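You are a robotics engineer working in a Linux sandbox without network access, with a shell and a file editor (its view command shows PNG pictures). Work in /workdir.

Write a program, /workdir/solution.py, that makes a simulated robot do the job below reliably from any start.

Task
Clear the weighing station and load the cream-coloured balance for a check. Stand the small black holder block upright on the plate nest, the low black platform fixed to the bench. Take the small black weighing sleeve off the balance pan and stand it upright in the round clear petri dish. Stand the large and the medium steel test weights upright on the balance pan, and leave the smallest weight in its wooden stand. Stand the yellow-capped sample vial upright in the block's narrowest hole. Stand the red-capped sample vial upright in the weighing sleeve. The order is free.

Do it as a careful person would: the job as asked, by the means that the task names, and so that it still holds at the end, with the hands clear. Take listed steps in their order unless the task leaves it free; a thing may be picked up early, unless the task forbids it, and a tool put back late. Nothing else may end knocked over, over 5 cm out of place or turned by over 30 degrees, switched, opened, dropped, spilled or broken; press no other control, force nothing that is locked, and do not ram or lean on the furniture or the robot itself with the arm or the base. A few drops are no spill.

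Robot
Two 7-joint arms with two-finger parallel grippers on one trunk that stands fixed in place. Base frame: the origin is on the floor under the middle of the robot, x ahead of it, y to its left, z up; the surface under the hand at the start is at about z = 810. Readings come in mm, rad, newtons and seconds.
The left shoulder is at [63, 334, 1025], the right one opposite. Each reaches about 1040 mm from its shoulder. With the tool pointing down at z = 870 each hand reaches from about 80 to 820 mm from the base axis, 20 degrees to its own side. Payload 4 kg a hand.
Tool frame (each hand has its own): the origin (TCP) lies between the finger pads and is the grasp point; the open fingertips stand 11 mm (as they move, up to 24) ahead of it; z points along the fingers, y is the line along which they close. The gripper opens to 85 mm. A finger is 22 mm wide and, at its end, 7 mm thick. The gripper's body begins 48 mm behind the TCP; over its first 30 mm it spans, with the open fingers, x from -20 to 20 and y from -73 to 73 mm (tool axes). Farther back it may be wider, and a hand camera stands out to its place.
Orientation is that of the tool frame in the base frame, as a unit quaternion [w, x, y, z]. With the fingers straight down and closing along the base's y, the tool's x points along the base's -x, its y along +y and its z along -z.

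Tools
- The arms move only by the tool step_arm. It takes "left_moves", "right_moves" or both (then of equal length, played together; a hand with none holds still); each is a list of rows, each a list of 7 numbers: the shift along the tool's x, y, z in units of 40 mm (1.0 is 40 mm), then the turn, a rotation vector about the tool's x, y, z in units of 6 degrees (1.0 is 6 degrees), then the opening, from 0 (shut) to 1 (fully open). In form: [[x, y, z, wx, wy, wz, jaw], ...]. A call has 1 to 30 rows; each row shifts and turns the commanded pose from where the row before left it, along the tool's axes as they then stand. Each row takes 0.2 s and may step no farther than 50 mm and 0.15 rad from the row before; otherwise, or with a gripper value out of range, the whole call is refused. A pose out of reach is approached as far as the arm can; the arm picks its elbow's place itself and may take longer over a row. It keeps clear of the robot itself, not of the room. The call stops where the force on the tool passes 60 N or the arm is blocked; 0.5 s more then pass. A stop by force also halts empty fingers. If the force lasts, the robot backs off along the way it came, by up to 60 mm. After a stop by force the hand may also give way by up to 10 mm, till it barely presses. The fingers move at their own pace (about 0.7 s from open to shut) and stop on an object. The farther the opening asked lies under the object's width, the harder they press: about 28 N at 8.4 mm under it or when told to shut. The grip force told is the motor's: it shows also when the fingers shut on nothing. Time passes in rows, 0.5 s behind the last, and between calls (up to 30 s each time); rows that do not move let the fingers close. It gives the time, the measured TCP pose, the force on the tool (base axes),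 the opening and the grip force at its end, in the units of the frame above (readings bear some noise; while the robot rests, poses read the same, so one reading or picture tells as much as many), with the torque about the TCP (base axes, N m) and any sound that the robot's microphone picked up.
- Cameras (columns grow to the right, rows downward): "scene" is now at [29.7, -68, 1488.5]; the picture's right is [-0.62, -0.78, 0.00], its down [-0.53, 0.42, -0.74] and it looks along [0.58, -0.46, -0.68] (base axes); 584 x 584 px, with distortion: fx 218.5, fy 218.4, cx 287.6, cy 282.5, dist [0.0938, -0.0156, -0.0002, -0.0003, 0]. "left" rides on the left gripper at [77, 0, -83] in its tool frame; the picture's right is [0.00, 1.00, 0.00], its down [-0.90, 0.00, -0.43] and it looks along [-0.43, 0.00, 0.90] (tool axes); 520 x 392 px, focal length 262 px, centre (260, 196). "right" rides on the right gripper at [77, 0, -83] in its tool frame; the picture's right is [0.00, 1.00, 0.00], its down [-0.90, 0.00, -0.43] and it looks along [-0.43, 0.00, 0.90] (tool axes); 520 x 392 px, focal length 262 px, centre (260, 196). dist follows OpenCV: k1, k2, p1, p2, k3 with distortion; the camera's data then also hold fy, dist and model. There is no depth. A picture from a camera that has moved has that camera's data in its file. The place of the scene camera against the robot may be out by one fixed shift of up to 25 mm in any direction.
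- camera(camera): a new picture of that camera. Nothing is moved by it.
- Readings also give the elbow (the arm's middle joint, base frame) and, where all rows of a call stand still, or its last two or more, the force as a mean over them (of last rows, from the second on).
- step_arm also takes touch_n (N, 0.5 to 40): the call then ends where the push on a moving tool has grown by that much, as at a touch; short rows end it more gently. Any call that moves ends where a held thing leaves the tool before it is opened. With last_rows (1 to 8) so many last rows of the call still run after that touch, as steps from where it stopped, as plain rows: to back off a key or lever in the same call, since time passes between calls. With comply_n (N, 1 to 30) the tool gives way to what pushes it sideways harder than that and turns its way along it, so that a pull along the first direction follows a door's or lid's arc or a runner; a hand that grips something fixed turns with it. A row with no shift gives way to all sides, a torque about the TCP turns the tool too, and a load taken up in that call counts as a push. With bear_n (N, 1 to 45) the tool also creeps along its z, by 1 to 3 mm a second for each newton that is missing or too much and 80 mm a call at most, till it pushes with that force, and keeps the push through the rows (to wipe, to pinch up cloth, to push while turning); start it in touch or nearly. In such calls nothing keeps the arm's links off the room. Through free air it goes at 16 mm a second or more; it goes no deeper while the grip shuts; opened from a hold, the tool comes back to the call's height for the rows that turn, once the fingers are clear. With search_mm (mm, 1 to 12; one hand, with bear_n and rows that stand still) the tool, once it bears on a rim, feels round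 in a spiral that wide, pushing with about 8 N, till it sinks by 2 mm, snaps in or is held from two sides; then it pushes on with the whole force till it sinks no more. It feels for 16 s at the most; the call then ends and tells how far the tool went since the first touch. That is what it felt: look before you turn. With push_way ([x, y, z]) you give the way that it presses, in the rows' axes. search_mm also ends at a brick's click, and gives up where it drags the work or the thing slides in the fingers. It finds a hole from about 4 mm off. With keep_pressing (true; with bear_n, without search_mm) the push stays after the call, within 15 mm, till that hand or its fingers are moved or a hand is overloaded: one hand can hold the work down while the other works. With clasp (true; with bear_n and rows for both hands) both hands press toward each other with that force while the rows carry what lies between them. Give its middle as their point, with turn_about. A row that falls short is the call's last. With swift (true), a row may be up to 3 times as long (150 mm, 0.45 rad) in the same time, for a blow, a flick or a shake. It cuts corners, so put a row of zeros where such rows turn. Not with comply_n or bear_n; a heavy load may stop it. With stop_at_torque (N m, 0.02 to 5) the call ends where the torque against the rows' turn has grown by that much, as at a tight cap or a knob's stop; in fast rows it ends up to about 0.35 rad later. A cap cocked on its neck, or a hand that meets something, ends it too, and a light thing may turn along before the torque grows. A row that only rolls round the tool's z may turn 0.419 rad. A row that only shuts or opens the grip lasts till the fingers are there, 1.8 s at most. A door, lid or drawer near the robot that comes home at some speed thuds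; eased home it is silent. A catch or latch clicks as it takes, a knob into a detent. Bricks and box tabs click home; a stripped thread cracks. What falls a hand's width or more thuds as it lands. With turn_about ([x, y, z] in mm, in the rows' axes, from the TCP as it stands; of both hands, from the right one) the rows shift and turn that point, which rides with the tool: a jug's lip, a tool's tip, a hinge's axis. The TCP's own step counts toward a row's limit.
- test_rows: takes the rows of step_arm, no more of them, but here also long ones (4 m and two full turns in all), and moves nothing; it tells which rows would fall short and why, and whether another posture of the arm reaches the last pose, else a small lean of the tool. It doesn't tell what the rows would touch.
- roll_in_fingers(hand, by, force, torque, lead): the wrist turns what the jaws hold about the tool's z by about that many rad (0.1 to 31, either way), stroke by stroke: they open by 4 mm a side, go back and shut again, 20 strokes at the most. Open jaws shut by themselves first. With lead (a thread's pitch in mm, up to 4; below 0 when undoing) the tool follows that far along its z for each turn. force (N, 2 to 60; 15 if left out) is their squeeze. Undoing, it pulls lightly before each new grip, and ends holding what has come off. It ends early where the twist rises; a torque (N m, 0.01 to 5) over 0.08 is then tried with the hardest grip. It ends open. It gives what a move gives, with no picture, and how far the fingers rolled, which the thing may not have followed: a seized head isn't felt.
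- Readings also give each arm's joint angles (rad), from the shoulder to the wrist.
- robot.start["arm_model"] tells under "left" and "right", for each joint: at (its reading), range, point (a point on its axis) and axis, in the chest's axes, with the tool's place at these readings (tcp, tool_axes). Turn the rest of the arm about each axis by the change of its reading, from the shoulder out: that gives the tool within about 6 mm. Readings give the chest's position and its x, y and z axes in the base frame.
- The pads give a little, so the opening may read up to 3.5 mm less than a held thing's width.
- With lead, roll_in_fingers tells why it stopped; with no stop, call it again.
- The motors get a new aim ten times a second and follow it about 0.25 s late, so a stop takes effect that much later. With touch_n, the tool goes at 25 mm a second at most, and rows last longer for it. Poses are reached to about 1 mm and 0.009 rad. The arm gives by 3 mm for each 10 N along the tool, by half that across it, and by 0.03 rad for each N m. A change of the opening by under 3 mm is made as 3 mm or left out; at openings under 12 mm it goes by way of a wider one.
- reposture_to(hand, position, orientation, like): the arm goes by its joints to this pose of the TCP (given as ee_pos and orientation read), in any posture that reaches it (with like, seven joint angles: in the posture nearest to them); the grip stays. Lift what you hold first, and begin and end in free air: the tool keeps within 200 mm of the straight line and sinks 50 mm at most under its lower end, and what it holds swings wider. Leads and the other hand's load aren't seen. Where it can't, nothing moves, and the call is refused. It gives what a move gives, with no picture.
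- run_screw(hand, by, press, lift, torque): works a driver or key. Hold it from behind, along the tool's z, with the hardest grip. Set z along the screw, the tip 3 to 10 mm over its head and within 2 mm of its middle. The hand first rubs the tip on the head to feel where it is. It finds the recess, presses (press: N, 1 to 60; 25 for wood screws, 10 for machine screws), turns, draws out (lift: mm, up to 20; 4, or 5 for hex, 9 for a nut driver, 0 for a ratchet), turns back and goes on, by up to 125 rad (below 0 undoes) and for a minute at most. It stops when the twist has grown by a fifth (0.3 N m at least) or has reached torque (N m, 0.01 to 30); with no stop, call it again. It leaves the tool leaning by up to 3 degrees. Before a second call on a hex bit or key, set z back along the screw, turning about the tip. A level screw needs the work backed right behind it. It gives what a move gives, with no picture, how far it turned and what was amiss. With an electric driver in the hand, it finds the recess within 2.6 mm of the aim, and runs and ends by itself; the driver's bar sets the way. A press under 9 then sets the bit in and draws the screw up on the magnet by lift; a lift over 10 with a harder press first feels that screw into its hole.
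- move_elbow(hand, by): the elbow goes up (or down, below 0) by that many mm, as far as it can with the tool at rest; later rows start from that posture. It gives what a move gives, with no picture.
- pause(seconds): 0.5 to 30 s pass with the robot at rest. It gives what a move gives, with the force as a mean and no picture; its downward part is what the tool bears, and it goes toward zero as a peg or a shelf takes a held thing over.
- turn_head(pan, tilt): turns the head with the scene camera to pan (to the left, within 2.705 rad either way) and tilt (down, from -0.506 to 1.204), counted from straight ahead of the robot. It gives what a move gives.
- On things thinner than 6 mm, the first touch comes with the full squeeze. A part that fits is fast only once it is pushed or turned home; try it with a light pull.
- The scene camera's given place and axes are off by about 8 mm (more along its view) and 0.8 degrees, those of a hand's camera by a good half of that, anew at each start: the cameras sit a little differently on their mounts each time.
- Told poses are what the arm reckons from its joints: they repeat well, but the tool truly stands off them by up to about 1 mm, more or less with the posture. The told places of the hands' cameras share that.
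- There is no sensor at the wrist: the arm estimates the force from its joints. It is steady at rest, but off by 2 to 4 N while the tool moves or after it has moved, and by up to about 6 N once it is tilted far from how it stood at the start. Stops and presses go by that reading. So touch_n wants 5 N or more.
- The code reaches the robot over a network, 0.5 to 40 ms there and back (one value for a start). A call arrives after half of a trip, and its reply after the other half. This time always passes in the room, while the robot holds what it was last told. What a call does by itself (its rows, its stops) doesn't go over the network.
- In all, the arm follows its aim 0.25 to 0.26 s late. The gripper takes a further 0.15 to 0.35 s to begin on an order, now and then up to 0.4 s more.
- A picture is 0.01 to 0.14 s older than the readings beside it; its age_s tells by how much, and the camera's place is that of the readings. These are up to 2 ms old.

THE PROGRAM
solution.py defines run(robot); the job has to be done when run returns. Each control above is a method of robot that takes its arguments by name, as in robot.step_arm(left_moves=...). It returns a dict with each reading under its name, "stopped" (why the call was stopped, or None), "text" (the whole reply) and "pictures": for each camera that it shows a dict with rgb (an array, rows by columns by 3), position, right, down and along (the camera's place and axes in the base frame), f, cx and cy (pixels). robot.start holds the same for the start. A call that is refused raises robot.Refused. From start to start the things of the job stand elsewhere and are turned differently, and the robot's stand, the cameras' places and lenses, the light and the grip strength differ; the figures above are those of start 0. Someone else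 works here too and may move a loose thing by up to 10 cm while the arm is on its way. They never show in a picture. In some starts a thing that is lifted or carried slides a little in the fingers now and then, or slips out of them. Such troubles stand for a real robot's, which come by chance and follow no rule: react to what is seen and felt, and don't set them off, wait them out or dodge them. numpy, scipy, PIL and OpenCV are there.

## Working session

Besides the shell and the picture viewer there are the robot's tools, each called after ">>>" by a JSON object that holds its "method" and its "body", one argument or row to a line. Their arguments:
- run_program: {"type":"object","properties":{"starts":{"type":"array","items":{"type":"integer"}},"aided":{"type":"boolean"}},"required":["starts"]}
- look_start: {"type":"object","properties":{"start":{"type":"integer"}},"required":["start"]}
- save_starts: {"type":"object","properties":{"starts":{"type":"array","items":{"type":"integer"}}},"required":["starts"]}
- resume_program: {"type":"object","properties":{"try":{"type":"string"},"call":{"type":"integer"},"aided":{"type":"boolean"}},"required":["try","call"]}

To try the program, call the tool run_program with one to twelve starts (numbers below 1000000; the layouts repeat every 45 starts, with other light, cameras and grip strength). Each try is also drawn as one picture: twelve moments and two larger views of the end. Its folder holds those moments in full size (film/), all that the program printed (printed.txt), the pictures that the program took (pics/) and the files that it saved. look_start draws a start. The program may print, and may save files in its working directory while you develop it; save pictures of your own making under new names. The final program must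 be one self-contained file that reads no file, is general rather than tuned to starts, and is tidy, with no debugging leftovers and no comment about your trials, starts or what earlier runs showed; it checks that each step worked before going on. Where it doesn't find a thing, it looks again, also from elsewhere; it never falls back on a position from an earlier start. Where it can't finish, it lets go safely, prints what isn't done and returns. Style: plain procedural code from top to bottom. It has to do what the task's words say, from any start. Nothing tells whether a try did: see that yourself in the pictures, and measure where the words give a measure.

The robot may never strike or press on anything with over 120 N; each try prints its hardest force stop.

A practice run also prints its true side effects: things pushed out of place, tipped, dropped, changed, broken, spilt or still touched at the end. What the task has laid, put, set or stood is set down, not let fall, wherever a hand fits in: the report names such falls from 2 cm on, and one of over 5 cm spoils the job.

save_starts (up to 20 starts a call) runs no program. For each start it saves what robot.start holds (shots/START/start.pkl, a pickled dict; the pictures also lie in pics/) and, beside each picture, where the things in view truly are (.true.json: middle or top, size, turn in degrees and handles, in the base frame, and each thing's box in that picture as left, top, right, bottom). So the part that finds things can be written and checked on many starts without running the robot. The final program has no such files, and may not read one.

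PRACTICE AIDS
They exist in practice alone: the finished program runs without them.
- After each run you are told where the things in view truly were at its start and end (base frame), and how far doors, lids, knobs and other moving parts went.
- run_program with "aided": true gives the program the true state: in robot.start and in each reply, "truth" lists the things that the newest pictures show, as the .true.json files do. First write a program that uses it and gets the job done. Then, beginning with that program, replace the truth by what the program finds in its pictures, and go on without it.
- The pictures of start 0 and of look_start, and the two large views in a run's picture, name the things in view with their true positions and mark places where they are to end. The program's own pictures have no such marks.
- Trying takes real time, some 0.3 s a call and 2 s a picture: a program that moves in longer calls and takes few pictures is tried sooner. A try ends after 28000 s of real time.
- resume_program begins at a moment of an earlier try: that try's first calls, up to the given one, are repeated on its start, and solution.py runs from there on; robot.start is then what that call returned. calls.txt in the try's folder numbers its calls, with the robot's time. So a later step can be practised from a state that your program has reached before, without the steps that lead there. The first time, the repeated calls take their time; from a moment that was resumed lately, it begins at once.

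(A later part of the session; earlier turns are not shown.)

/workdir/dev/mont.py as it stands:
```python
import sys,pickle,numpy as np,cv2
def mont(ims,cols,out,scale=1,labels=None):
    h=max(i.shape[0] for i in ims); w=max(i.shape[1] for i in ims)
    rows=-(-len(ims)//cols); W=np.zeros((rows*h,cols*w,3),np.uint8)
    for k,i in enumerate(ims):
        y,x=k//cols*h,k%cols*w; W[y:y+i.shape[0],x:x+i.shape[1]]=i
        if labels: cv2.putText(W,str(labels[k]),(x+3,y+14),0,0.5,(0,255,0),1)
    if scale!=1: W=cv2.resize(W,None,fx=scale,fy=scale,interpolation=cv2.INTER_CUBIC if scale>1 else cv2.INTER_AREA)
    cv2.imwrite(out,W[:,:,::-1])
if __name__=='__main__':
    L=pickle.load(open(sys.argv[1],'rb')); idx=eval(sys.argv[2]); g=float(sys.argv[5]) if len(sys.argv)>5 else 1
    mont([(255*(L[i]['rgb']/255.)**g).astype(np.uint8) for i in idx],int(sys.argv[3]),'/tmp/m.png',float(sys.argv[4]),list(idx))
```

View /tmp/m.png

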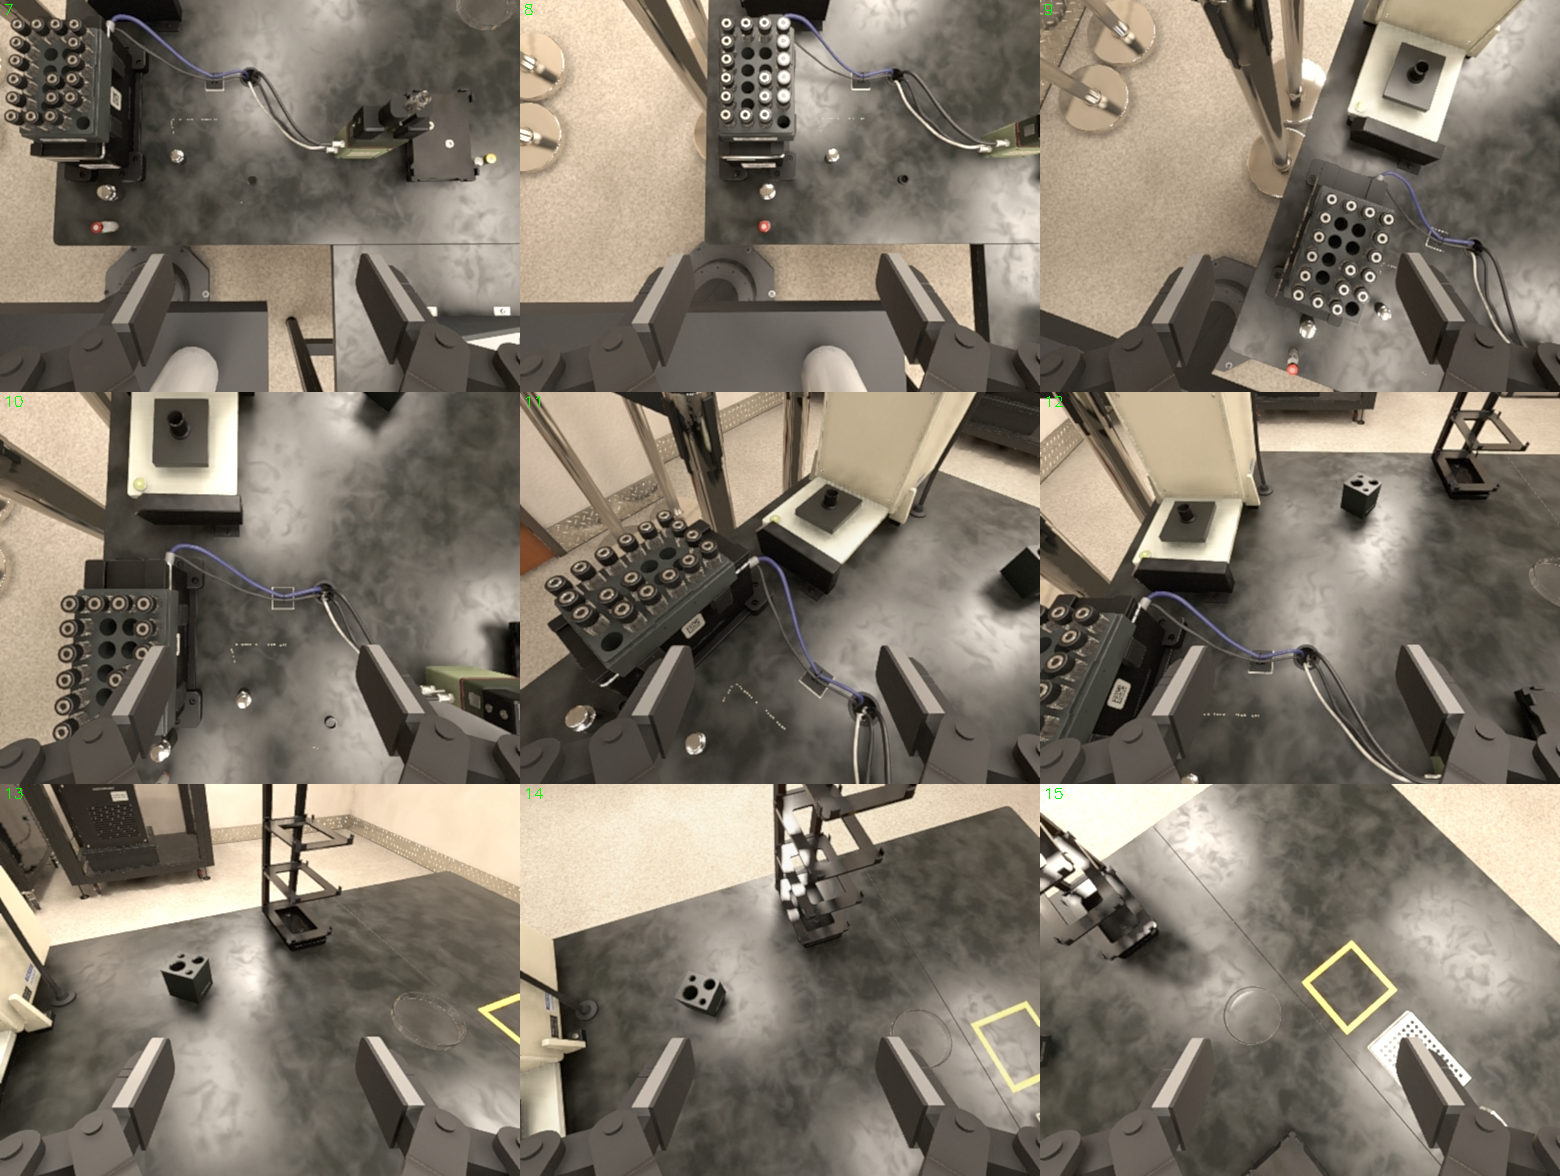

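```bash
cd /workdir; python3 dev/mont.py runs/005_start0/log.pkl "[1,2,4,6,7,11,13,15,17]" 3 1 0.8
```

```text
(no output)
```

View /tmp/m.png

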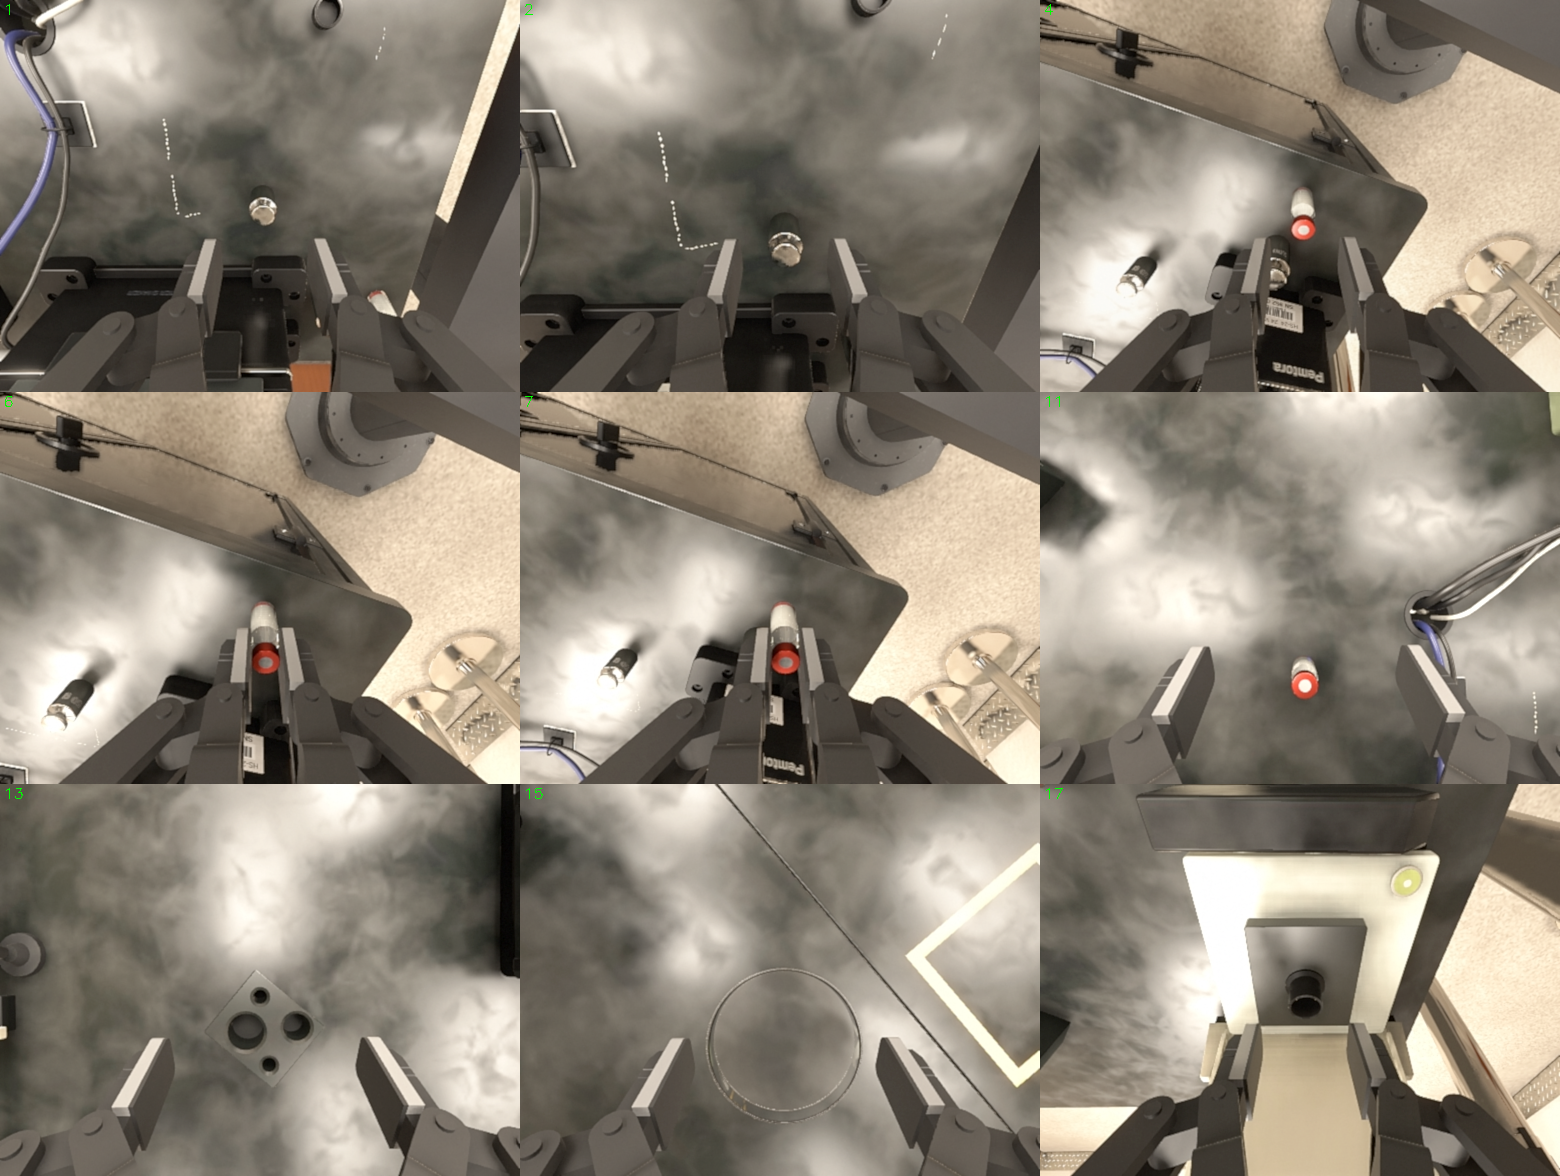

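```bash
cd /workdir; python3 - <<'E'
import pickle,numpy as np
st=pickle.load(open('shots/0/start.pkl','rb'))
print(st.keys())
for h in ('left','right'):
    m=st['arm_model'][h]
    for k,v in m.items():
        if isinstance(v,list) and isinstance(v[0],dict):
            for j in v: print(h,j)
        else: print(h,k,v)
print(st['text'])
E
cat runs/006_start0/printed.txt | grep move | cut -c1-230; cat runs/006_start0/calls.txt | head -20
```

```text
dict_keys(['stopped', 'text', 'time', 'left_ee_pos', 'left_orientation', 'left_contact_force', 'left_moment', 'left_finger_gap', 'left_grip_force', 'left_joint angles', 'left_elbow', 'right_ee_pos', 'right_orientation', 'right_contact_force', 'right_moment', 'right_finger_gap', 'right_grip_force', 'right_joint angles', 'right_elbow', 'chest position', 'chest axes', 'head pan, tilt', 'pictures', 'arm_model'])
left at [0.65328, 0.8299, -0.07121, 0.49812, 0.05411, 1.81427, 2.45306]
left range [[-3.05433, 3.05433], [-2.19911, 2.19911], [-3.05433, 3.05433], [0.03491, 2.53073], [-3.05433, 3.05433], [-2.04204, 2.04204], [-3.05433, 3.05433]]
left point [[60.0, 330.0, -128.4], [63.3, 334.3, 0.0], [190.4, 245.0, 142.0], [309.6, 145.8, 284.3], [461.7, 12.4, 334.9], [541.0, -53.0, 360.5], [540.9, -53.2, 193.0]]
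left axis [[0.0, 0.0, -1.0], [0.6078, 0.7941, 0.0], [0.586, -0.4485, 0.6749], [0.6444, 0.7629, -0.0525], [0.7495, -0.6165, 0.2412], [0.6353, 0.7723, 0.0], [0.0, -0.0001, -1.0]]
left slides [False, False, False, False, False, False, False]
left tcp [540.9, -53.2, 51.0]
left tool_axes [[-1.0, -0.0002, 0.0], [-0.0002, 1.0, -0.0001], [0.0, -0.0001, -1.0]]
right at [-0.50388, 0.00925, 0.06772, 1.58441, -0.00035, 1.54793, -2.56965]
right range [[-3.05433, 3.05433], [-2.19911, 2.19911], [-3.05433, 3.05433], [0.03491, 2.53073], [-3.05433, 3.05433], [-2.04204, 2.04204], [-3.05433, 3.05433]]
right point [[60.0, -330.0, -128.4], [57.4, -334.7, 0.0], [56.0, -341.2, 210.4], [61.2, -336.8, 420.7], [239.9, -444.2, 416.0], [329.0, -501.3, 413.6], [329.1, -501.2, 246.1]]
right axis [[0.0, 0.0, 1.0], [0.4828, 0.8757, 0.0], [-0.0081, 0.0044, -1.0], [0.541, 0.8411, -0.0006], [-0.8408, 0.5408, 0.0228], [0.541, 0.841, -0.0003], [0.0001, 0.0003, 1.0]]
right slides [False, False, False, False, False, False, False]
right tcp [329.1, -501.2, 104.1]
right tool_axes [[-1.0, -0.0004, 0.0001], [-0.0004, 1.0, -0.0003], [-0.0001, -0.0003, -1.0]]
time: 0.0
left_ee_pos: [540.9, -53.0, 1075.9]
left_orientation: [0.0, 0.0, 1.0, 0.0]
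left_contact_force: [0.0, 0.0, 0.0]
left_moment: [0.0, 0.0, 0.0]
left_finger_gap: 85.2
left_grip_force: 0.0
left_joint angles: [0.653, 0.831, -0.072, 0.497, 0.054, 1.815, 2.452]
left_elbow: [309.9, 145.9, 1309.0]
right_ee_pos: [329.0, -501.2, 1128.8]
right_orientation: [0.0, 0.0, 1.0, 0.0]
right_contact_force: [0.0, 0.0, 0.0]
right_moment: [0.0, 0.0, 0.0]
right_finger_gap: 85.2
right_grip_force: 0.0
right_joint angles: [-0.504, 0.009, 0.068, 1.585, 0.0, 1.548, -2.569]
right_elbow: [61.0, -337.0, 1445.9]
chest position: [-0.1, 0.1, 1024.7]
chest axes: [[1.0, 0.0, 0.0], [0.0, 1.0, 0.0], [0.0, 0.0, 1.0]]
head pan, tilt: [-0.67, 0.742]
move left [ 450.    0. 1200.] err [-0.5 -0.  -0.5] [ 0.002 -0.004 -0.   ] t 1.3 real 1.1 None q [0.667, 0.559, -0.099, 0.599, 0.058, 1.983, 2.414] elbow [238.0, 197.0, 1382.0] []
move left [ 400.  300. 1100.] err [-0.9 -0.6 -0.6] [ 0.002 -0.    -0.   ] t 3.6 real 1.5 None q [0.101, 0.066, 0.019, 1.62, -0.003, 1.457, 3.06] elbow [88.0, 333.0, 1444.9] []
move left [ 400.  300. 1100.] err [-0.8 -1.  -1. ] [ 0.001 -0.001 -0.387] t 9.8 real 3.2 None q [-0.691, 0.993, -2.175, 1.595, 0.888, 2.051, 3.06] elbow [320.0, 564.1, 1259.0] []
move left [ 400.  300. 1100.] err [-1.7 -1.3 -0.8] [ 0.002 -0.002 -1.951] t 10.5 real 0.7 None q [-0.688, 0.993, -2.176, 1.597, 0.887, 2.051, 3.065] elbow [320.0, 564.1, 1259.0] []
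move right [ 400. -450. 1200.] err [0.1 0.7 0.2] [ 0.001  0.001 -0.003] t 13.4 real 1.8 None q [-0.398, 0.129, -0.07, 1.227, 0.01, 1.785, -1.236] elbow [107.0, -356.1, 1441.9] []
move left [ 400.  300. 1100.] err [-1.6 -1.3 -0.8] [ 0.002 -0.002 -1.951] t 14.1 real 0.5 None q [-0.688, 0.993, -2.175, 1.597, 0.887, 2.051, 3.065] elbow [320.0, 564.1, 1259.0] []
move right [ 400.   30. 1230.] err [-0.2 -0.1 -1.2] [-0.004  0.001  0.001] t 16.8 real 1.6 None q [-0.073, 0.127, -0.342, 1.717, -1.15, 1.216, -1.436] elbow [111.1, -339.9, 1442.0] []
move left [ 400.  300. 1100.] err [-1.5 -1.7 -1.2] [-0.003  0.    -1.957] t 20.7 real 2.1 None q [-0.944, 0.609, -1.784, 1.597, 0.6, 1.67, 1.941] elbow [186.9, 529.1, 1374.0] []
move right [ 400.   30. 1230.] err [-0.2 -0.1 -1.2] [-0.    -0.001 -0.   ] t 21.4 real 0.5 None q [-0.075, 0.126, -0.342, 1.721, -1.154, 1.213, -1.433] elbow [109.9, -339.0, 1443.0] []
move left [ 400.  300. 1100.] err [-1.5 -1.5 -1.3] [-0.005 -0.002 -1.953] t 23.7 real 0.8 None q [-0.946, 0.611, -1.785, 1.597, 0.602, 1.67, 1.943] elbow [188.0, 529.0, 1372.9] []
move right [ 400.   30. 1230.] err [-0.2 -0.1 -1.3] [-0.    -0.001 -0.   ] t 24.4 real 0.4 None q [-0.075, 0.126, -0.342, 1.721, -1.154, 1.213, -1.433] elbow [109.9, -339.0, 1443.0] []
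move left [ 400.  300. 1100.] err [-1.5 -1.5 -1.3] [-0.005 -0.002 -1.953] t 26.6 real 0.7 None q [-0.946, 0.611, -1.785, 1.597, 0.602, 1.67, 1.943] elbow [188.0, 529.0, 1372.9] []
move right [ 400.   30. 1230.] err [-0.2 -0.1 -1.2] [-0.    -0.001 -0.   ] t 27.3 real 0.5 None q [-0.075, 0.126, -0.342, 1.721, -1.154, 1.213, -1.433] elbow [109.9, -339.0, 1443.0] []
move left [ 400.  300. 1100.] err [-1.3 -1.8 -1.4] [-0.002 -0.    -1.951] t 31.3 real 2.0 None q [-0.688, 0.995, -2.178, 1.6, 0.89, 2.049, 3.061] elbow [321.3, 564.0, 1257.8] []
move right [ 400.   30. 1230.] err [-0.2 -0.1 -1.3] [0.001 0.    0.001] t 32.0 real 0.3 None q [-0.075, 0.126, -0.342, 1.721, -1.154, 1.213, -1.433] elbow [109.9, -339.0, 1443.0] []
move left [ 400.  300. 1100.] err [-2.1 -2.3 -1.9] [ 2.000e-03 -1.000e-02  2.769e+00] t 33.7 real 0.4 None q [-0.688, 0.995, -2.182, 1.607, 0.892, 2.047, 3.065] elbow [320.9, 564.0, 1259.1] []
move right [ 400.   30. 1230.] err [-0.2 -0.1 -1.3] [-0.    -0.001 -0.   ] t 34.4 real 0.6 None q [-0.075, 0.126, -0.342, 1.721, -1.154, 1.213, -1.433] elbow [109.9, -339.0, 1443.0] []
move right [ 400. -450. 1200.] err [-0.1 -0.2  0.5] [-0.001 -0.01   0.003] t 38.1 real 1.9 None q [-0.426, 0.134, -0.093, 1.22, 0.003, 1.792, -1.239] elbow [107.9, -358.0, 1442.1] []
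move right [ 400. -450. 1150.] err [ 0.5  0.6 -0.2] [ 0.001 -0.003 -0.006] t 41.0 real 1.5 None q [-0.442, -0.12, 0.028, 1.696, -0.159, 1.26, 0.501] elbow [12.1, -313.1, 1442.9] []
move right [ 300. -450. 1100.] err [-0.2  0.3 -0.3] [ 0.     0.005 -0.   ] t 42.1 real 0.9 None q [-0.499, -0.433, 0.25, 2.124, -0.283, 1.058, 0.84] elbow [-96.9, -251.0, 1406.9] []
move right [ 300. -250. 1100.] err [-0.4  0.1 -0.2] [-0.006  0.     0.   ] t 44.7 real 0.8 None q [-0.621, -0.682, -0.454, 2.136, -0.407, 1.126, 0.265] elbow [-161.2, -179.1, 1349.1] []
move right [ 480. -180. 1100.] err [ 0.1 -0.5 -0.6] [-0.    -0.004 -0.003] t 47.4 real 1.3 None q [-0.82, -0.014, -1.117, 1.826, -0.051, 0.803, 0.077] elbow [46.1, -328.1, 1445.1] []
move right [ 500. -350. 1050.] err [ 0.   1.2 -0.7] [ 0.001  0.005 -0.004] t 50.5 real 1.4 None q [-0.944, 0.026, -0.876, 1.977, -0.031, 0.62, 0.099] elbow [57.0, -339.0, 1445.9] []
move right [ 480. -380. 1000.] err [ 0.  -0.2 -0.2] [-0.    -0.004 -0.006] t 55.2 real 1.8 None q [-1.569, 0.595, -1.063, 2.211, -1.028, 0.592, 2.238] elbow [52.0, -560.9, 1376.2] []
move right [ 450. -500. 1050.] err [ 18.   68.1 -28.2] [ 0.785 -0.006 -0.451] t 58.8 real 1.8 None q [-1.906, 0.307, -1.447, 2.527, -2.471, 0.401, 3.037] elbow [10.1, -441.1, 1427.9] []
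move right [ 600. -550. 1000.] err [-0.7 -0.6 -0.2] [-0.002  0.006 -0.001] t 62.8 real 1.9 None q [-0.326, 0.463, 0.131, 2.346, -3.002, 0.899, 3.032] elbow [237.0, -396.0, 1401.0] []
move right [ 700. -600. 1100.] err [-0.7 -1.   0.7] [-0.001  0.003 -0.003] t 66.2 real 1.8 None q [-0.836, 0.511, -0.668, 1.417, -2.555, -0.562, 2.775] elbow [191.0, -484.8, 1394.0] []
move right [ 600. -850. 1100.] err [-0.6  0.3  2. ] [0.002 0.    0.   ] t 69.7 real 1.4 None q [-1.1, 0.77, -0.806, 0.901, -2.482, -1.042, 2.909] elbow [185.1, -590.8, 1330.1] []
move right [ 400. -850. 1100.] err [-1.  1.  2.] [-0.003  0.006  0.003] t 72.2 real 0.8 None q [-1.478, 0.494, -0.843, 1.332, -2.545, -0.988, 2.672] elbow [71.1, -525.1, 1397.2] []
move right [ 200. -750. 1100.] err [0.2 1.2 1.2] [-0.004  0.006 -0.003] t 76.8 real 2.5 None q [-2.489, 0.599, -1.918, 1.84, -2.201, -1.159, 2.32] elbow [-132.9, -460.0, 1375.9] []
move right [ 420. -720. 1020.] err [-0.5 -0.1  1.5] [-0.003  0.002  0.001] t 80.2 real 1.3 None q [-1.705, 0.651, -1.447, 1.792, -2.032, -0.977, 2.178] elbow [16.1, -576.0, 1363.0] []
move right [ 600. -720. 1000.] err [-1.3  0.3  1.5] [ 0.001  0.006 -0.002] t 83.3 real 1.3 None q [-0.764, 1.107, -1.098, 0.354, -2.162, -1.848, 2.532] elbow [324.0, -595.0, 1218.0] []
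move right [ 350. -650. 1100.] err [-1.1  1.   0.1] [-0.004  0.005 -0.002] t 86.8 real 1.9 None q [-2.068, 0.606, -1.888, 1.775, -2.314, -1.213, 2.52] elbow [-64.1, -529.9, 1374.0] []
move right [ 300. -200. 1150.] err [-0.8  0.7 -1.1] [-0.005 -0.002 -0.002] t 90.6 real 1.9 None q [-1.911, 0.922, -2.819, 2.396, -2.428, -0.67, 2.613] elbow [-68.1, -638.8, 1281.1] []
move right [ 550. -100. 1200.] err [-0.2  0.9 -0.7] [ 0.003 -0.006  0.   ] t 93.6 real 1.6 None q [-0.913, 0.506, -1.759, 1.672, -2.45, -0.724, 2.882] elbow [171.1, -495.0, 1395.9] []
1 1.3 s step_arm
2 3.6 s step_arm
3 9.8 s step_arm
4 10.5 s step_arm
5 13.4 s step_arm
6 14.1 s step_arm
7 16.8 s step_arm
8 17.8 s pause
9 17.8 s camera
10 20.7 s step_arm
11 21.4 s step_arm
12 22.4 s pause
13 22.4 s camera
14 23.7 s step_arm
15 24.4 s step_arm
16 25.4 s pause
17 25.4 s camera
18 26.6 s step_arm
19 27.3 s step_arm
20 28.3 s pause
```

```bash
cd /workdir; df -h . | tail -1; ls runs/005_start0 runs/005_start0/pics | head -30; du -sh runs/005_start0/pics; cat runs/005_start0/pics/*right.json | head -c 700; python3 - <<'E'
import pickle,numpy as np
seen=set()
for s in range(45):
    st=pickle.load(open(f'shots/{s}/start.pkl','rb'))
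    k=tuple(np.round(st['left_joint angles'],0))+tuple(np.round(st['right_joint angles'],0))
    if k in seen: continue
    seen.add(k); print(s,st['head pan, tilt'],[(np.round(st[h+'_ee_pos']).astype(int).tolist(),np.round(st[h+'_joint angles'],1).tolist()) for h in ('left','right')])
E
```

```text
/dev/vda        252G  1.7G   80G   2% /
runs/005_start0:
calls.txt
film
film.png
log.pkl
pics
printed.txt
solution.py

runs/005_start0/pics:
000_left.json
000_left.png
000_right.json
000_right.png
000_scene.json
000_scene.png
006_right.json
006_right.png
010_right.json
010_right.png
013_right.json
013_right.png
018_right.json
018_right.png
021_right.json
021_right.png
024_right.json
024_right.png
028_right.json
028_right.png
6.8M	runs/005_start0/pics
{"position": [252.2, -501.6, 1212.5], "right": [-0.0011, 1.0, -0.0032], "down": [0.902, 0.0024, 0.4316], "along": [0.4316, -0.0024, -0.902], "f": 261.6, "cx": 260.0, "cy": 196.0, "age_s": 0.026}{"position": [419.7, -404.7, 1083.3], "right": [-1.0, -0.0026, -0.0009], "down": [-0.0027, 0.9042, 0.4271], "along": [-0.0004, 0.4271, -0.9042], "f": 261.6, "cx": 260.0, "cy": 196.0, "age_s": 0.025}{"position": [419.4, -404.9, 983.5], "right": [-1.0, -0.0039, -0.001], "down": [-0.004, 0.9031, 0.4295], "along": [-0.0007, 0.4295, -0.9031], "f": 261.6, "cx": 260.0, "cy": 196.0, "age_s": 0.038}{"position": [419.5, -405.3, 943.6], "right": [-1.0, -0.0042, -0.0013], "down": [-0.0043, 0.9032, 0.4292], "along0 [-0.67, 0.742] [([541, -53, 1076], [0.7, 0.8, -0.1, 0.5, 0.1, 1.8, 2.5]), ([329, -501, 1129], [-0.5, 0.0, 0.1, 1.6, 0.0, 1.5, -2.6])]
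1 [-0.087, 0.695] [([467, 278, 1089], [-0.6, 0.5, -1.2, 1.4, 0.4, 1.6, 2.6]), ([432, -156, 1126], [0.1, 0.3, -0.5, 1.3, 0.1, 1.6, 2.6])]
2 [-0.642, 0.817] [([451, -88, 1044], [0.8, 0.7, -0.1, 0.9, 0.0, 1.6, 2.3]), ([394, -472, 1167], [0.4, 0.2, 1.0, 1.4, -0.1, 1.7, -2.6])]
3 [0.131, 0.778] [([418, 192, 1138], [-0.0, 0.2, -0.5, 1.4, 0.1, 1.6, 2.7]), ([427, -170, 1124], [-0.1, 0.3, -0.7, 1.4, 0.2, 1.6, 2.6])]
4 [0.065, 0.986] [([427, 171, 1070], [-0.0, 0.3, -0.6, 1.5, 0.2, 1.4, 2.6]), ([420, -185, 1149], [-0.1, 0.2, -0.6, 1.3, 0.1, 1.6, 2.6])]
5 [-0.044, 0.677] [([393, 239, 1167], [0.0, 0.1, -0.3, 1.4, 0.0, 1.7, 2.8]), ([347, -146, 1167], [0.6, 0.1, -0.0, 1.4, 0.0, 1.7, 2.6])]
6 [0.82, 0.89] [([380, 499, 1146], [0.0, 0.1, 0.6, 1.4, -0.1, 1.6, -2.6]), ([372, 53, 1044], [0.9, 0.5, 0.0, 1.3, 0.0, 1.4, 2.3])]
7 [0.066, 0.688] [([478, 260, 1088], [-0.6, 0.5, -1.2, 1.4, 0.5, 1.6, 2.5]), ([438, -140, 1115], [0.1, 0.3, -0.5, 1.3, 0.2, 1.6, 2.5])]
9 [-0.71, 0.878] [([541, -49, 1078], [0.6, 0.8, -0.1, 0.5, 0.1, 1.8, 2.5]), ([422, -449, 1082], [0.5, 0.2, 1.1, 1.6, -0.2, 1.4, -2.6])]
10 [-0.091, 0.826] [([434, 152, 1110], [0.1, 0.3, -0.4, 1.4, 0.1, 1.5, 2.6]), ([305, -578, 1115], [-0.8, 0.1, 0.0, 1.6, -0.0, 1.5, -2.3])]
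11 [-0.805, 0.826] [([374, -42, 1044], [0.9, 0.4, 0.0, 1.3, -0.0, 1.4, 2.3]), ([337, -476, 1142], [-0.5, -0.0, 0.0, 1.6, 0.0, 1.6, -2.7])]
12 [-0.101, 0.866] [([422, 182, 1122], [-0.0, 0.2, -0.5, 1.4, 0.1, 1.6, 2.6]), ([433, -153, 1128], [0.1, 0.3, -0.5, 1.3, 0.1, 1.6, 2.6])]
13 [-0.709, 0.744] [([371, -63, 1159], [0.8, 0.5, -0.1, 0.9, 0.0, 1.8, 2.2]), ([361, -522, 1099], [-0.1, 0.1, 0.5, 1.6, -0.0, 1.5, -2.5])]
14 [-0.836, 0.766] [([460, -11, 1175], [0.6, 0.6, -0.2, 0.6, 0.1, 1.9, 2.4]), ([351, -503, 1066], [-0.1, 0.1, 0.5, 1.7, -0.0, 1.4, -2.6])]
15 [-0.021, 0.771] [([364, 281, 1161], [2.0, -0.5, 1.2, 1.5, 0.5, 1.8, 2.3]), ([364, -97, 1170], [0.6, 0.2, -0.1, 1.3, 0.0, 1.7, 2.5])]
16 [0.689, 0.653] [([352, 491, 1076], [-0.1, 0.1, 0.4, 1.7, -0.0, 1.4, -2.6]), ([374, 37, 1110], [0.9, 0.4, 0.0, 1.1, -0.0, 1.6, 2.3])]
17 [-0.719, 0.901] [([375, -35, 1110], [1.0, 0.4, 0.3, 1.1, -0.1, 1.6, 2.4]), ([408, -520, 1113], [-0.0, 0.2, 0.6, 1.4, -0.1, 1.5, -2.5])]
18 [-0.682, 0.773] [([543, -25, 1091], [0.6, 0.8, 0.1, 0.6, -0.0, 1.8, 2.5]), ([484, -501, 1084], [0.2, 0.4, 0.9, 1.3, -0.3, 1.5, -2.4])]
19 [-0.707, 0.757] [([371, -64, 1151], [0.8, 0.5, -0.1, 0.9, 0.1, 1.8, 2.2]), ([418, -565, 1079], [-0.2, 0.3, 0.5, 1.4, -0.1, 1.5, -2.4])]
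21 [0.01, 0.916] [([416, 194, 1081], [-0.0, 0.2, -0.4, 1.5, 0.1, 1.4, 2.7]), ([360, -110, 1164], [0.6, 0.1, -0.1, 1.3, 0.0, 1.7, 2.5])]
22 [0.101, 0.862] [([394, 238, 1140], [-0.8, 0.4, -1.5, 1.5, 0.4, 1.7, 2.5]), ([368, -77, 1169], [0.7, 0.2, -0.0, 1.2, 0.0, 1.7, 2.4])]
23 [-0.745, 0.859] [([373, -48, 1095], [1.0, 0.4, 0.3, 1.2, -0.1, 1.6, 2.4]), ([402, -481, 1096], [0.2, 0.2, 0.7, 1.6, -0.1, 1.5, -2.6])]
24 [-0.78, 0.869] [([458, -35, 1174], [0.7, 0.6, -0.0, 0.5, 0.0, 2.0, 2.4]), ([317, -440, 1131], [-2.0, -0.3, -1.2, 1.6, -0.3, 1.6, -2.3])]
26 [-0.665, 0.92] [([540, -61, 1068], [0.7, 0.8, -0.1, 0.5, 0.1, 1.8, 2.4]), ([426, -579, 1099], [-0.2, 0.3, 0.6, 1.3, -0.2, 1.5, -2.4])]
27 [0.024, 0.876] [([413, 204, 1111], [-0.2, 0.2, -0.7, 1.5, 0.1, 1.5, 2.7]), ([439, -138, 1142], [0.1, 0.3, -0.5, 1.2, 0.2, 1.6, 2.5])]
28 [-0.066, 0.899] [([377, 265, 1171], [-1.0, 0.3, -1.6, 1.4, 0.3, 1.7, 2.5]), ([438, -140, 1135], [0.1, 0.3, -0.5, 1.3, 0.2, 1.6, 2.5])]
29 [-0.18, 0.742] [([454, 77, 1120], [0.4, 0.4, -0.3, 1.1, 0.1, 1.6, 2.5]), ([476, -365, 1098], [0.6, 0.3, 1.0, 1.4, -0.3, 1.5, -2.8])]
30 [0.024, 0.941] [([417, 194, 1098], [-0.0, 0.2, -0.5, 1.5, 0.1, 1.5, 2.7]), ([425, -176, 1156], [-0.1, 0.3, -0.8, 1.3, 0.2, 1.7, 2.6])]
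32 [-0.731, 0.815] [([458, -35, 1162], [0.7, 0.6, -0.1, 0.6, 0.0, 1.9, 2.4]), ([393, -460, 1170], [0.6, 0.2, 1.2, 1.4, -0.1, 1.7, -2.6])]
33 [-0.707, 0.949] [([458, -45, 1143], [0.7, 0.6, -0.1, 0.7, 0.0, 1.8, 2.4]), ([423, -463, 1092], [0.5, 0.3, 1.2, 1.5, -0.3, 1.5, -2.5])]
34 [0.061, 0.792] [([410, 209, 1131], [-0.3, 0.2, -0.7, 1.4, 0.1, 1.6, 2.7]), ([438, -141, 1076], [-0.0, 0.3, -0.7, 1.4, 0.2, 1.4, 2.5])]
36 [-0.599, 0.866] [([457, -55, 1169], [0.8, 0.7, -0.0, 0.5, 0.0, 2.0, 2.4]), ([480, -525, 1070], [0.1, 0.4, 0.8, 1.3, -0.3, 1.5, -2.4])]
37 [-0.714, 0.935] [([374, -37, 1044], [0.8, 0.4, -0.0, 1.3, 0.0, 1.4, 2.3]), ([377, -472, 1174], [0.3, 0.1, 0.8, 1.4, -0.1, 1.7, -2.6])]
39 [0.049, 0.668] [([423, 181, 1074], [-0.4, 0.4, -1.1, 1.5, 0.3, 1.5, 2.4]), ([406, -215, 1088], [-0.6, 0.4, -1.3, 1.6, 0.3, 1.5, 2.5])]
40 [-0.003, 0.771] [([397, 232, 1132], [2.3, -0.5, 1.4, 1.5, 0.5, 1.7, 2.3]), ([445, -115, 1086], [0.1, 0.4, -0.6, 1.3, 0.2, 1.5, 2.5])]
41 [0.028, 0.965] [([479, 256, 1073], [-0.2, 0.3, -0.6, 1.4, 0.2, 1.4, 2.8]), ([442, -126, 1130], [0.2, 0.3, -0.5, 1.2, 0.2, 1.6, 2.5])]
42 [0.124, 1.0] [([460, 290, 1096], [-0.7, 0.6, -1.5, 1.4, 0.6, 1.6, 2.5]), ([439, -137, 1090], [0.0, 0.3, -0.7, 1.4, 0.2, 1.5, 2.5])]
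44 [0.009, 0.857] [([397, 232, 1110], [-0.8, 0.5, -1.6, 1.5, 0.5, 1.6, 2.3]), ([413, -201, 1085], [-0.5, 0.4, -1.2, 1.5, 0.3, 1.5, 2.4])]
```

```bash
mkdir -p /workdir/src; cd /workdir; cat > src/10_head.py <<'E'
"""Clear the weighing station and load the balance.

Lengths are in mm and angles in degrees. A pose is (x, y, z, heading, tilt) of the TCP in the base
frame: the hand camera stands toward `heading`, and the fingers lean by `tilt` toward that side.
The bench frame has its origin under the middle of the plate nest and x along the nest's long side.
"""
import cv2
import numpy as np
from scipy.optimize import least_squares
from scipy.spatial.transform import Rotation

SIDE = {"left": 1, "right": -1}
UPPER_ARM, FOREARM, HAND_LENGTH = 420.8, 314.4, 309.5
OPEN = 85.2
GRIP_POINT = 12.0
HIGH = 1230.0

BENCH_Z, NEST_Z, PAN_Z, DISH_Z = 810.0, 839.0, 868.0, 814.0
PAN = np.array([295.5, 463.0])
PAN_HALF = np.array([40.0, 32.0])
NEST_HALF = np.array([64.0, 43.0])
NARROW_HOLE = np.array([-12.5, 13.4])

# The station's fixed equipment in the bench frame: x from, x to, y from, y to, top.
FIXTURES = np.array([
    [-160, 700, -700, 582, 810],  # bench
    [-58, 152, 437, 563, 828],  # shaker: feet, body, rack
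    [-45, 133, 450, 544, 908],
    [-28, 103, 449, 538, 951],
    [195, 226, 392, 534, 860],  # balance: front bar, base, pan, tower, display, lugs, cord
    [224, 366, 397, 531, 856],
    [255.5, 335.5, 431, 495, 868],
    [362, 530, 392, 535, 1040],
    [385, 530, 388, 538, 1105],
    [365, 402, 372, 555, 865],
    [450, 520, 350, 395, 1100],
    [-64, 64, -43, 43, 839],  # nest and its corner tabs
    [-70, -55, -47, -33, 845],
    [-70, -55, 33, 47, 845],
    [55, 70, -47, -33, 845],
    [55, 70, 33, 47, 845],
    [-29, 9, 76, 170, 940],  # clamp, its vial, hoses and cable
    [-18, -2, 106, 124, 986],
    [-25, 20, 160, 215, 860],
    [5, 70, 195, 255, 850],
    [50, 115, 235, 290, 835],
    [95, 125, 280, 380, 825],
    [110, 170, 380, 455, 905],
    [425, 540, -75, 25, 1090],  # plate hotel
    [225, 700, 660, 810, 970],  # barrier posts and belt
    [-620, -268, -132, 68, 900],  # control box
    [-47, 80, -288, -202, 826],  # well plate and tube rack
    [-213, -85, -278, -190, 862],
], float)

# radius and height of each loose thing, its width in the fingers, and how far over its foot they end
SHAPES = {
    "block": dict(radius=33.0, height=53.0, width=51.0, grip=25.0),
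    "sleeve": dict(radius=12.5, height=22.0, width=19.5, grip=7.0),
    "large weight": dict(radius=11.0, height=39.0, width=22.0, grip=8.0),
    "medium weight": dict(radius=9.0, height=30.0, width=18.0, grip=6.0),
    "yellow vial": dict(radius=7.5, height=46.0, width=15.0, grip=31.0),
    "red vial": dict(radius=7.5, height=46.0, width=15.0, grip=26.0),
    "dish": dict(radius=44.0, height=14.0),
}

state = {}


def wrap(angle, period=360.0):
    return (angle + period / 2) % period - period / 2


def unit(vectors):
    return vectors / np.maximum(np.linalg.norm(vectors, axis=-1, keepdims=True), 1e-9)


def turned(points, angle):
    """Points (x, y, ...) turned about the vertical."""
    points = np.array(points, float)
    c, s = np.cos(np.radians(angle)), np.sin(np.radians(angle))
    points[..., :2] = points[..., :2] @ np.array([[c, s], [-s, c]])
    return points


def placed(points, where):
    """Points of a frame that stands at `where` = (x, y, turn), given in the base frame."""
    points = turned(points, where[2])
    points[..., :2] += where[:2]
    return points


def from_bench(points):
    return placed(points, state["bench"])


def to_bench(points):
    points = np.array(points, float)
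    points[..., :2] -= state["bench"][:2]
    return turned(points, -state["bench"][2])


E
cat > src/20_room.py <<'E'
# ---------------------------------------------------------------- the arm and the room around it

def axes_of(heading, tilt):
    h, t = np.broadcast_arrays(np.radians(heading), np.radians(tilt))
    x = np.stack([np.cos(t) * np.cos(h), np.cos(t) * np.sin(h), np.sin(t)], -1)
    z = np.stack([np.sin(t) * np.cos(h), np.sin(t) * np.sin(h), -np.cos(t)], -1)
    return np.stack([x, np.cross(z, x), z], -1)


def shoulder(hand):
    return np.array([60.0, 330.0 * SIDE[hand], 1025.0])


def bearing(hand, points):
    offset = np.asarray(points)[..., :2] - shoulder(hand)[:2]
    return np.degrees(np.arctan2(offset[..., 1], offset[..., 0]))


def unwound(hand, poses):
    """The same poses with the heading that the wrist reaches without passing its stop."""
    poses = np.array(poses, float)
    poses[..., 3] = bearing(hand, poses) + wrap(poses[..., 3] - bearing(hand, poses))
    return poses


def angle_about(axis, start, end):
    return np.arctan2((np.cross(start, end) * axis).sum(-1), (start * end).sum(-1))


def posture(hand, poses):
    """Elbow, wrist and joint angles of the arm that holds these poses with its elbow up."""
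    axes = axes_of(poses[..., 3], poses[..., 4])
    tool = axes[..., 2]
    wrist = poses[..., :3] - HAND_LENGTH * tool
    line = wrist - shoulder(hand)
    span = np.clip(np.linalg.norm(line, axis=-1, keepdims=True), 120, UPPER_ARM + FOREARM - 0.1)
    line = unit(line)
    up = unit([0, 0, 1] - line * line[..., 2:])
    along = (UPPER_ARM ** 2 - FOREARM ** 2 + span ** 2) / (2 * span)
    upper = along * line + np.sqrt(UPPER_ARM ** 2 - along ** 2) * up
    elbow = shoulder(hand) + upper
    fore, hinge = unit(wrist - elbow), np.cross(up, line)
    bend = unit(np.cross(fore, tool))
    side = SIDE[hand]
    joints = np.stack([-side * np.radians(bearing(hand, wrist)),
                       angle_about(hinge, np.array([0, 0, 1.0]), unit(upper)),
                       np.zeros(line.shape[:-1]),
                       angle_about(hinge, unit(upper), fore),
                       side * angle_about(fore, hinge, bend),
                       angle_about(bend, fore, tool),
                       side * angle_about(tool, bend, -axes[..., 1])], -1)
    return elbow, wrist, joints


def strain(hand, poses):
    """0 for an easy posture, 1 at the end of what the arm can do."""
    _, wrist, joints = posture(hand, poses)
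    span = np.linalg.norm(wrist - shoulder(hand), axis=-1)
    roll, bend, spin = np.abs(np.moveaxis(joints[..., 4:], -1, 0))
    spin = np.where(roll < 2, spin, np.radians(abs(poses[..., 3] - bearing(hand, poses))) + 1.5)
    near = np.linalg.norm(poses[..., :2] - shoulder(hand)[:2], axis=-1)
    return np.max([0 * span, (span - 640) / 91, (380 - span) / 95, (260 - near) / 90,
                   (0.5 - bend) / 0.55, (bend - 1.7) / 0.25, (roll - 1.2) / 2.1, (spin - 1.6) / 1.1,
                   abs(poses[..., 3] - bearing(hand, poses)) / 40 - 3,
                   (-SIDE[hand] * bearing(hand, wrist) - 55) / 30,
                   (SIDE[hand] * bearing(hand, wrist) - 100) / 30], axis=0)


def fingertip(gap):
    return np.sqrt(57.4 ** 2 - (gap / 2 - 5.6) ** 2) - 32.9


def hand_balls(gap):
    """Balls (x, y, z, radius) in the tool frame that cover the hand."""
    y, tip = gap / 2, fingertip(gap)
    pivot = np.array([0, y + 25.5, tip - 51, 8])
    knuckle = np.array([0, 55 + gap / 12, -63 - gap / 3.6, 9])
    quarter = np.array([[7.5, y + 3.3, tip - 3.5, 3.5], [7, y + 4, tip - 13, 4.2], [6, y + 5.5, tip - 26, 5.5],
                        [6, y + 9, tip - 40, 8], [12, y / 2 + 9, tip / 2 - 62, 9], [0, 20, -76, 22],
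                        pivot, knuckle, (pivot + knuckle) / 2])
    half = np.vstack([quarter, quarter[:5] * [-1, 1, 1, 1], [[62, 22, -158, 28], [-36, 10, -103, 22]]])
    middle = [[83, 0, -97, 26], [50, 0, -100, 24], [0, 0, -103, 42], [0, 0, -140, 40], [0, 0, -180, 40],
              [0, 0, -220, 44], [0, 0, -262, 50], [0, 0, -HAND_LENGTH, 58]]
    return np.vstack([half, half * [1, -1, 1, 1], middle])


def obstacles(skip=()):
    """Rows of (x, y, half x, half y, top, ring, rounding) in the bench frame."""
    x0, x1, y0, y1, top = FIXTURES.T
    rows = list(np.column_stack([(x0 + x1) / 2, (y0 + y1) / 2, (x1 - x0) / 2, (y1 - y0) / 2, top, 0 * top, 0 * top]))
    for name, thing in state["things"].items():
        if name not in skip and name != state["held"]:
            radius, top = SHAPES[name]["radius"], thing["at"][2] + SHAPES[name]["height"]
            ring, rounding = (radius, 1.0) if name == "dish" else (0.0, radius)
            rows.append([*to_bench(thing["at"])[:2], 0, 0, top, ring, rounding])
    return np.array(rows)


def distance_to(solids, points):
    points = to_bench(points).astype(np.float32)
    least = np.full(points.shape[:-1], np.inf, np.float32)
    x, y, z = (points[..., i].copy() for i in range(3))
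    for cx, cy, hx, hy, top, ring, rounding in solids.tolist():
        aside = np.hypot(np.maximum(abs(x - cx) - hx, 0), np.maximum(abs(y - cy) - hy, 0))
        aside = np.maximum(abs(aside - ring) - rounding, 0)
        least = np.minimum(least, np.hypot(aside, np.maximum(z - top, 0)))
    return least


def clearance(hand, poses, gap, skip=(), load=None):
    """Least free distance around the hand and arm, and around the `load` in the fingers."""
    solids, balls = obstacles(skip), hand_balls(gap)
    axes = axes_of(poses[:, 3], poses[:, 4])
    centres = poses[:, None, :3] + np.einsum("nij,kj->nki", axes, balls[:, :3])
    room = distance_to(solids, centres) - balls[:, 3]
    column = np.linalg.norm(centres[..., :2] - shoulder(hand)[:2], axis=-1) - balls[:, 3] - 70
    least = np.minimum(room, np.where(centres[..., 2] < 1150, column, np.inf)).min(1)
    elbow, wrist, _ = posture(hand, poses)
    share = np.linspace(0, 0.85, 6)[:, None]
    least = np.minimum(least, distance_to(solids, elbow[:, None] + share * (wrist - elbow)[:, None]).min(1) - 65)
    if load:
        shape = SHAPES[load]
        rim = placed([[shape["radius"], 0, 0]] * 1, [0, 0, 0])
        rim = np.vstack([turned(rim, a) for a in range(0, 360, 45)] + [[0, 0, 0]])
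        feet = poses[:, :3] - grip_offset(load, poses[:, 3], poses[:, 4])
        least = np.minimum(least, distance_to(solids, feet[:, None] + rim).min(1))
    return least


def grip_offset(name, heading, tilt):
    """From the foot of a thing to the TCP that holds it."""
    lean = np.radians(tilt)
    offset = -GRIP_POINT * axes_of(heading, tilt)[..., 2]
    offset[..., 2] += SHAPES[name]["grip"] + GRIP_POINT * np.cos(lean) + 11 * abs(np.sin(lean))
    return offset


def grip_poses(hand, name, foot, headings, tilts):
    heading, tilt = (a.ravel().astype(float) for a in np.meshgrid(headings, tilts))
    return unwound(hand, np.column_stack([foot + grip_offset(name, heading, tilt), heading, tilt]))


def shifted(pose, up=0.0, back=0.0):
    pose = np.array(pose, float)
    pose[..., 2] += up
    pose[..., 0] -= back * np.cos(np.radians(pose[..., 3]))
    pose[..., 1] -= back * np.sin(np.radians(pose[..., 3]))
    return pose


E
cat > /tmp/t.py <<'E'
import pickle
exec(open('/workdir/src/10_head.py').read()+open('/workdir/src/20_room.py').read())
np.set_printoptions(suppress=True,precision=2)
print(posture('left',np.array([540.9,-53,1075.9,-180,0.]))[::2])
print(posture('right',np.array([329,-501,1128.8,-180,0.]))[::2])
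print(posture('right',np.array([400,-450,1150,0,20.]))[::2],'[-0.442, -0.12, 0.028, 1.696, -0.159, 1.26, 0.501]')
print(posture('right',np.array([480,-180,1100,20,30.]))[::2],'[-0.82, -0.014, -1.117, 1.826, -0.051, 0.803, 0.077]')
E
python3 /tmp/t.py
```

```text
(array([ 302.13,  137.16, 1310.06]), array([0.67, 0.83, 0.  , 0.5 , 0.  , 1.81, 2.47]))
(array([  63.75, -332.38, 1445.78]), array([-0.57,  0.01,  0.  ,  1.58, -0.  ,  1.55, -2.58]))
(array([  14.35, -306.61, 1442.66]), array([-0.47, -0.12,  0.  ,  1.7 , -0.16,  1.26,  0.5 ])) [-0.442, -0.12, 0.028, 1.696, -0.159, 1.26, 0.501]
(array([  47.32, -334.48, 1445.59]), array([ 0.34, -0.03,  0.  ,  1.85, -0.01,  0.8 ,  0.01])) [-0.82, -0.014, -1.117, 1.826, -0.051, 0.803, 0.077]
```

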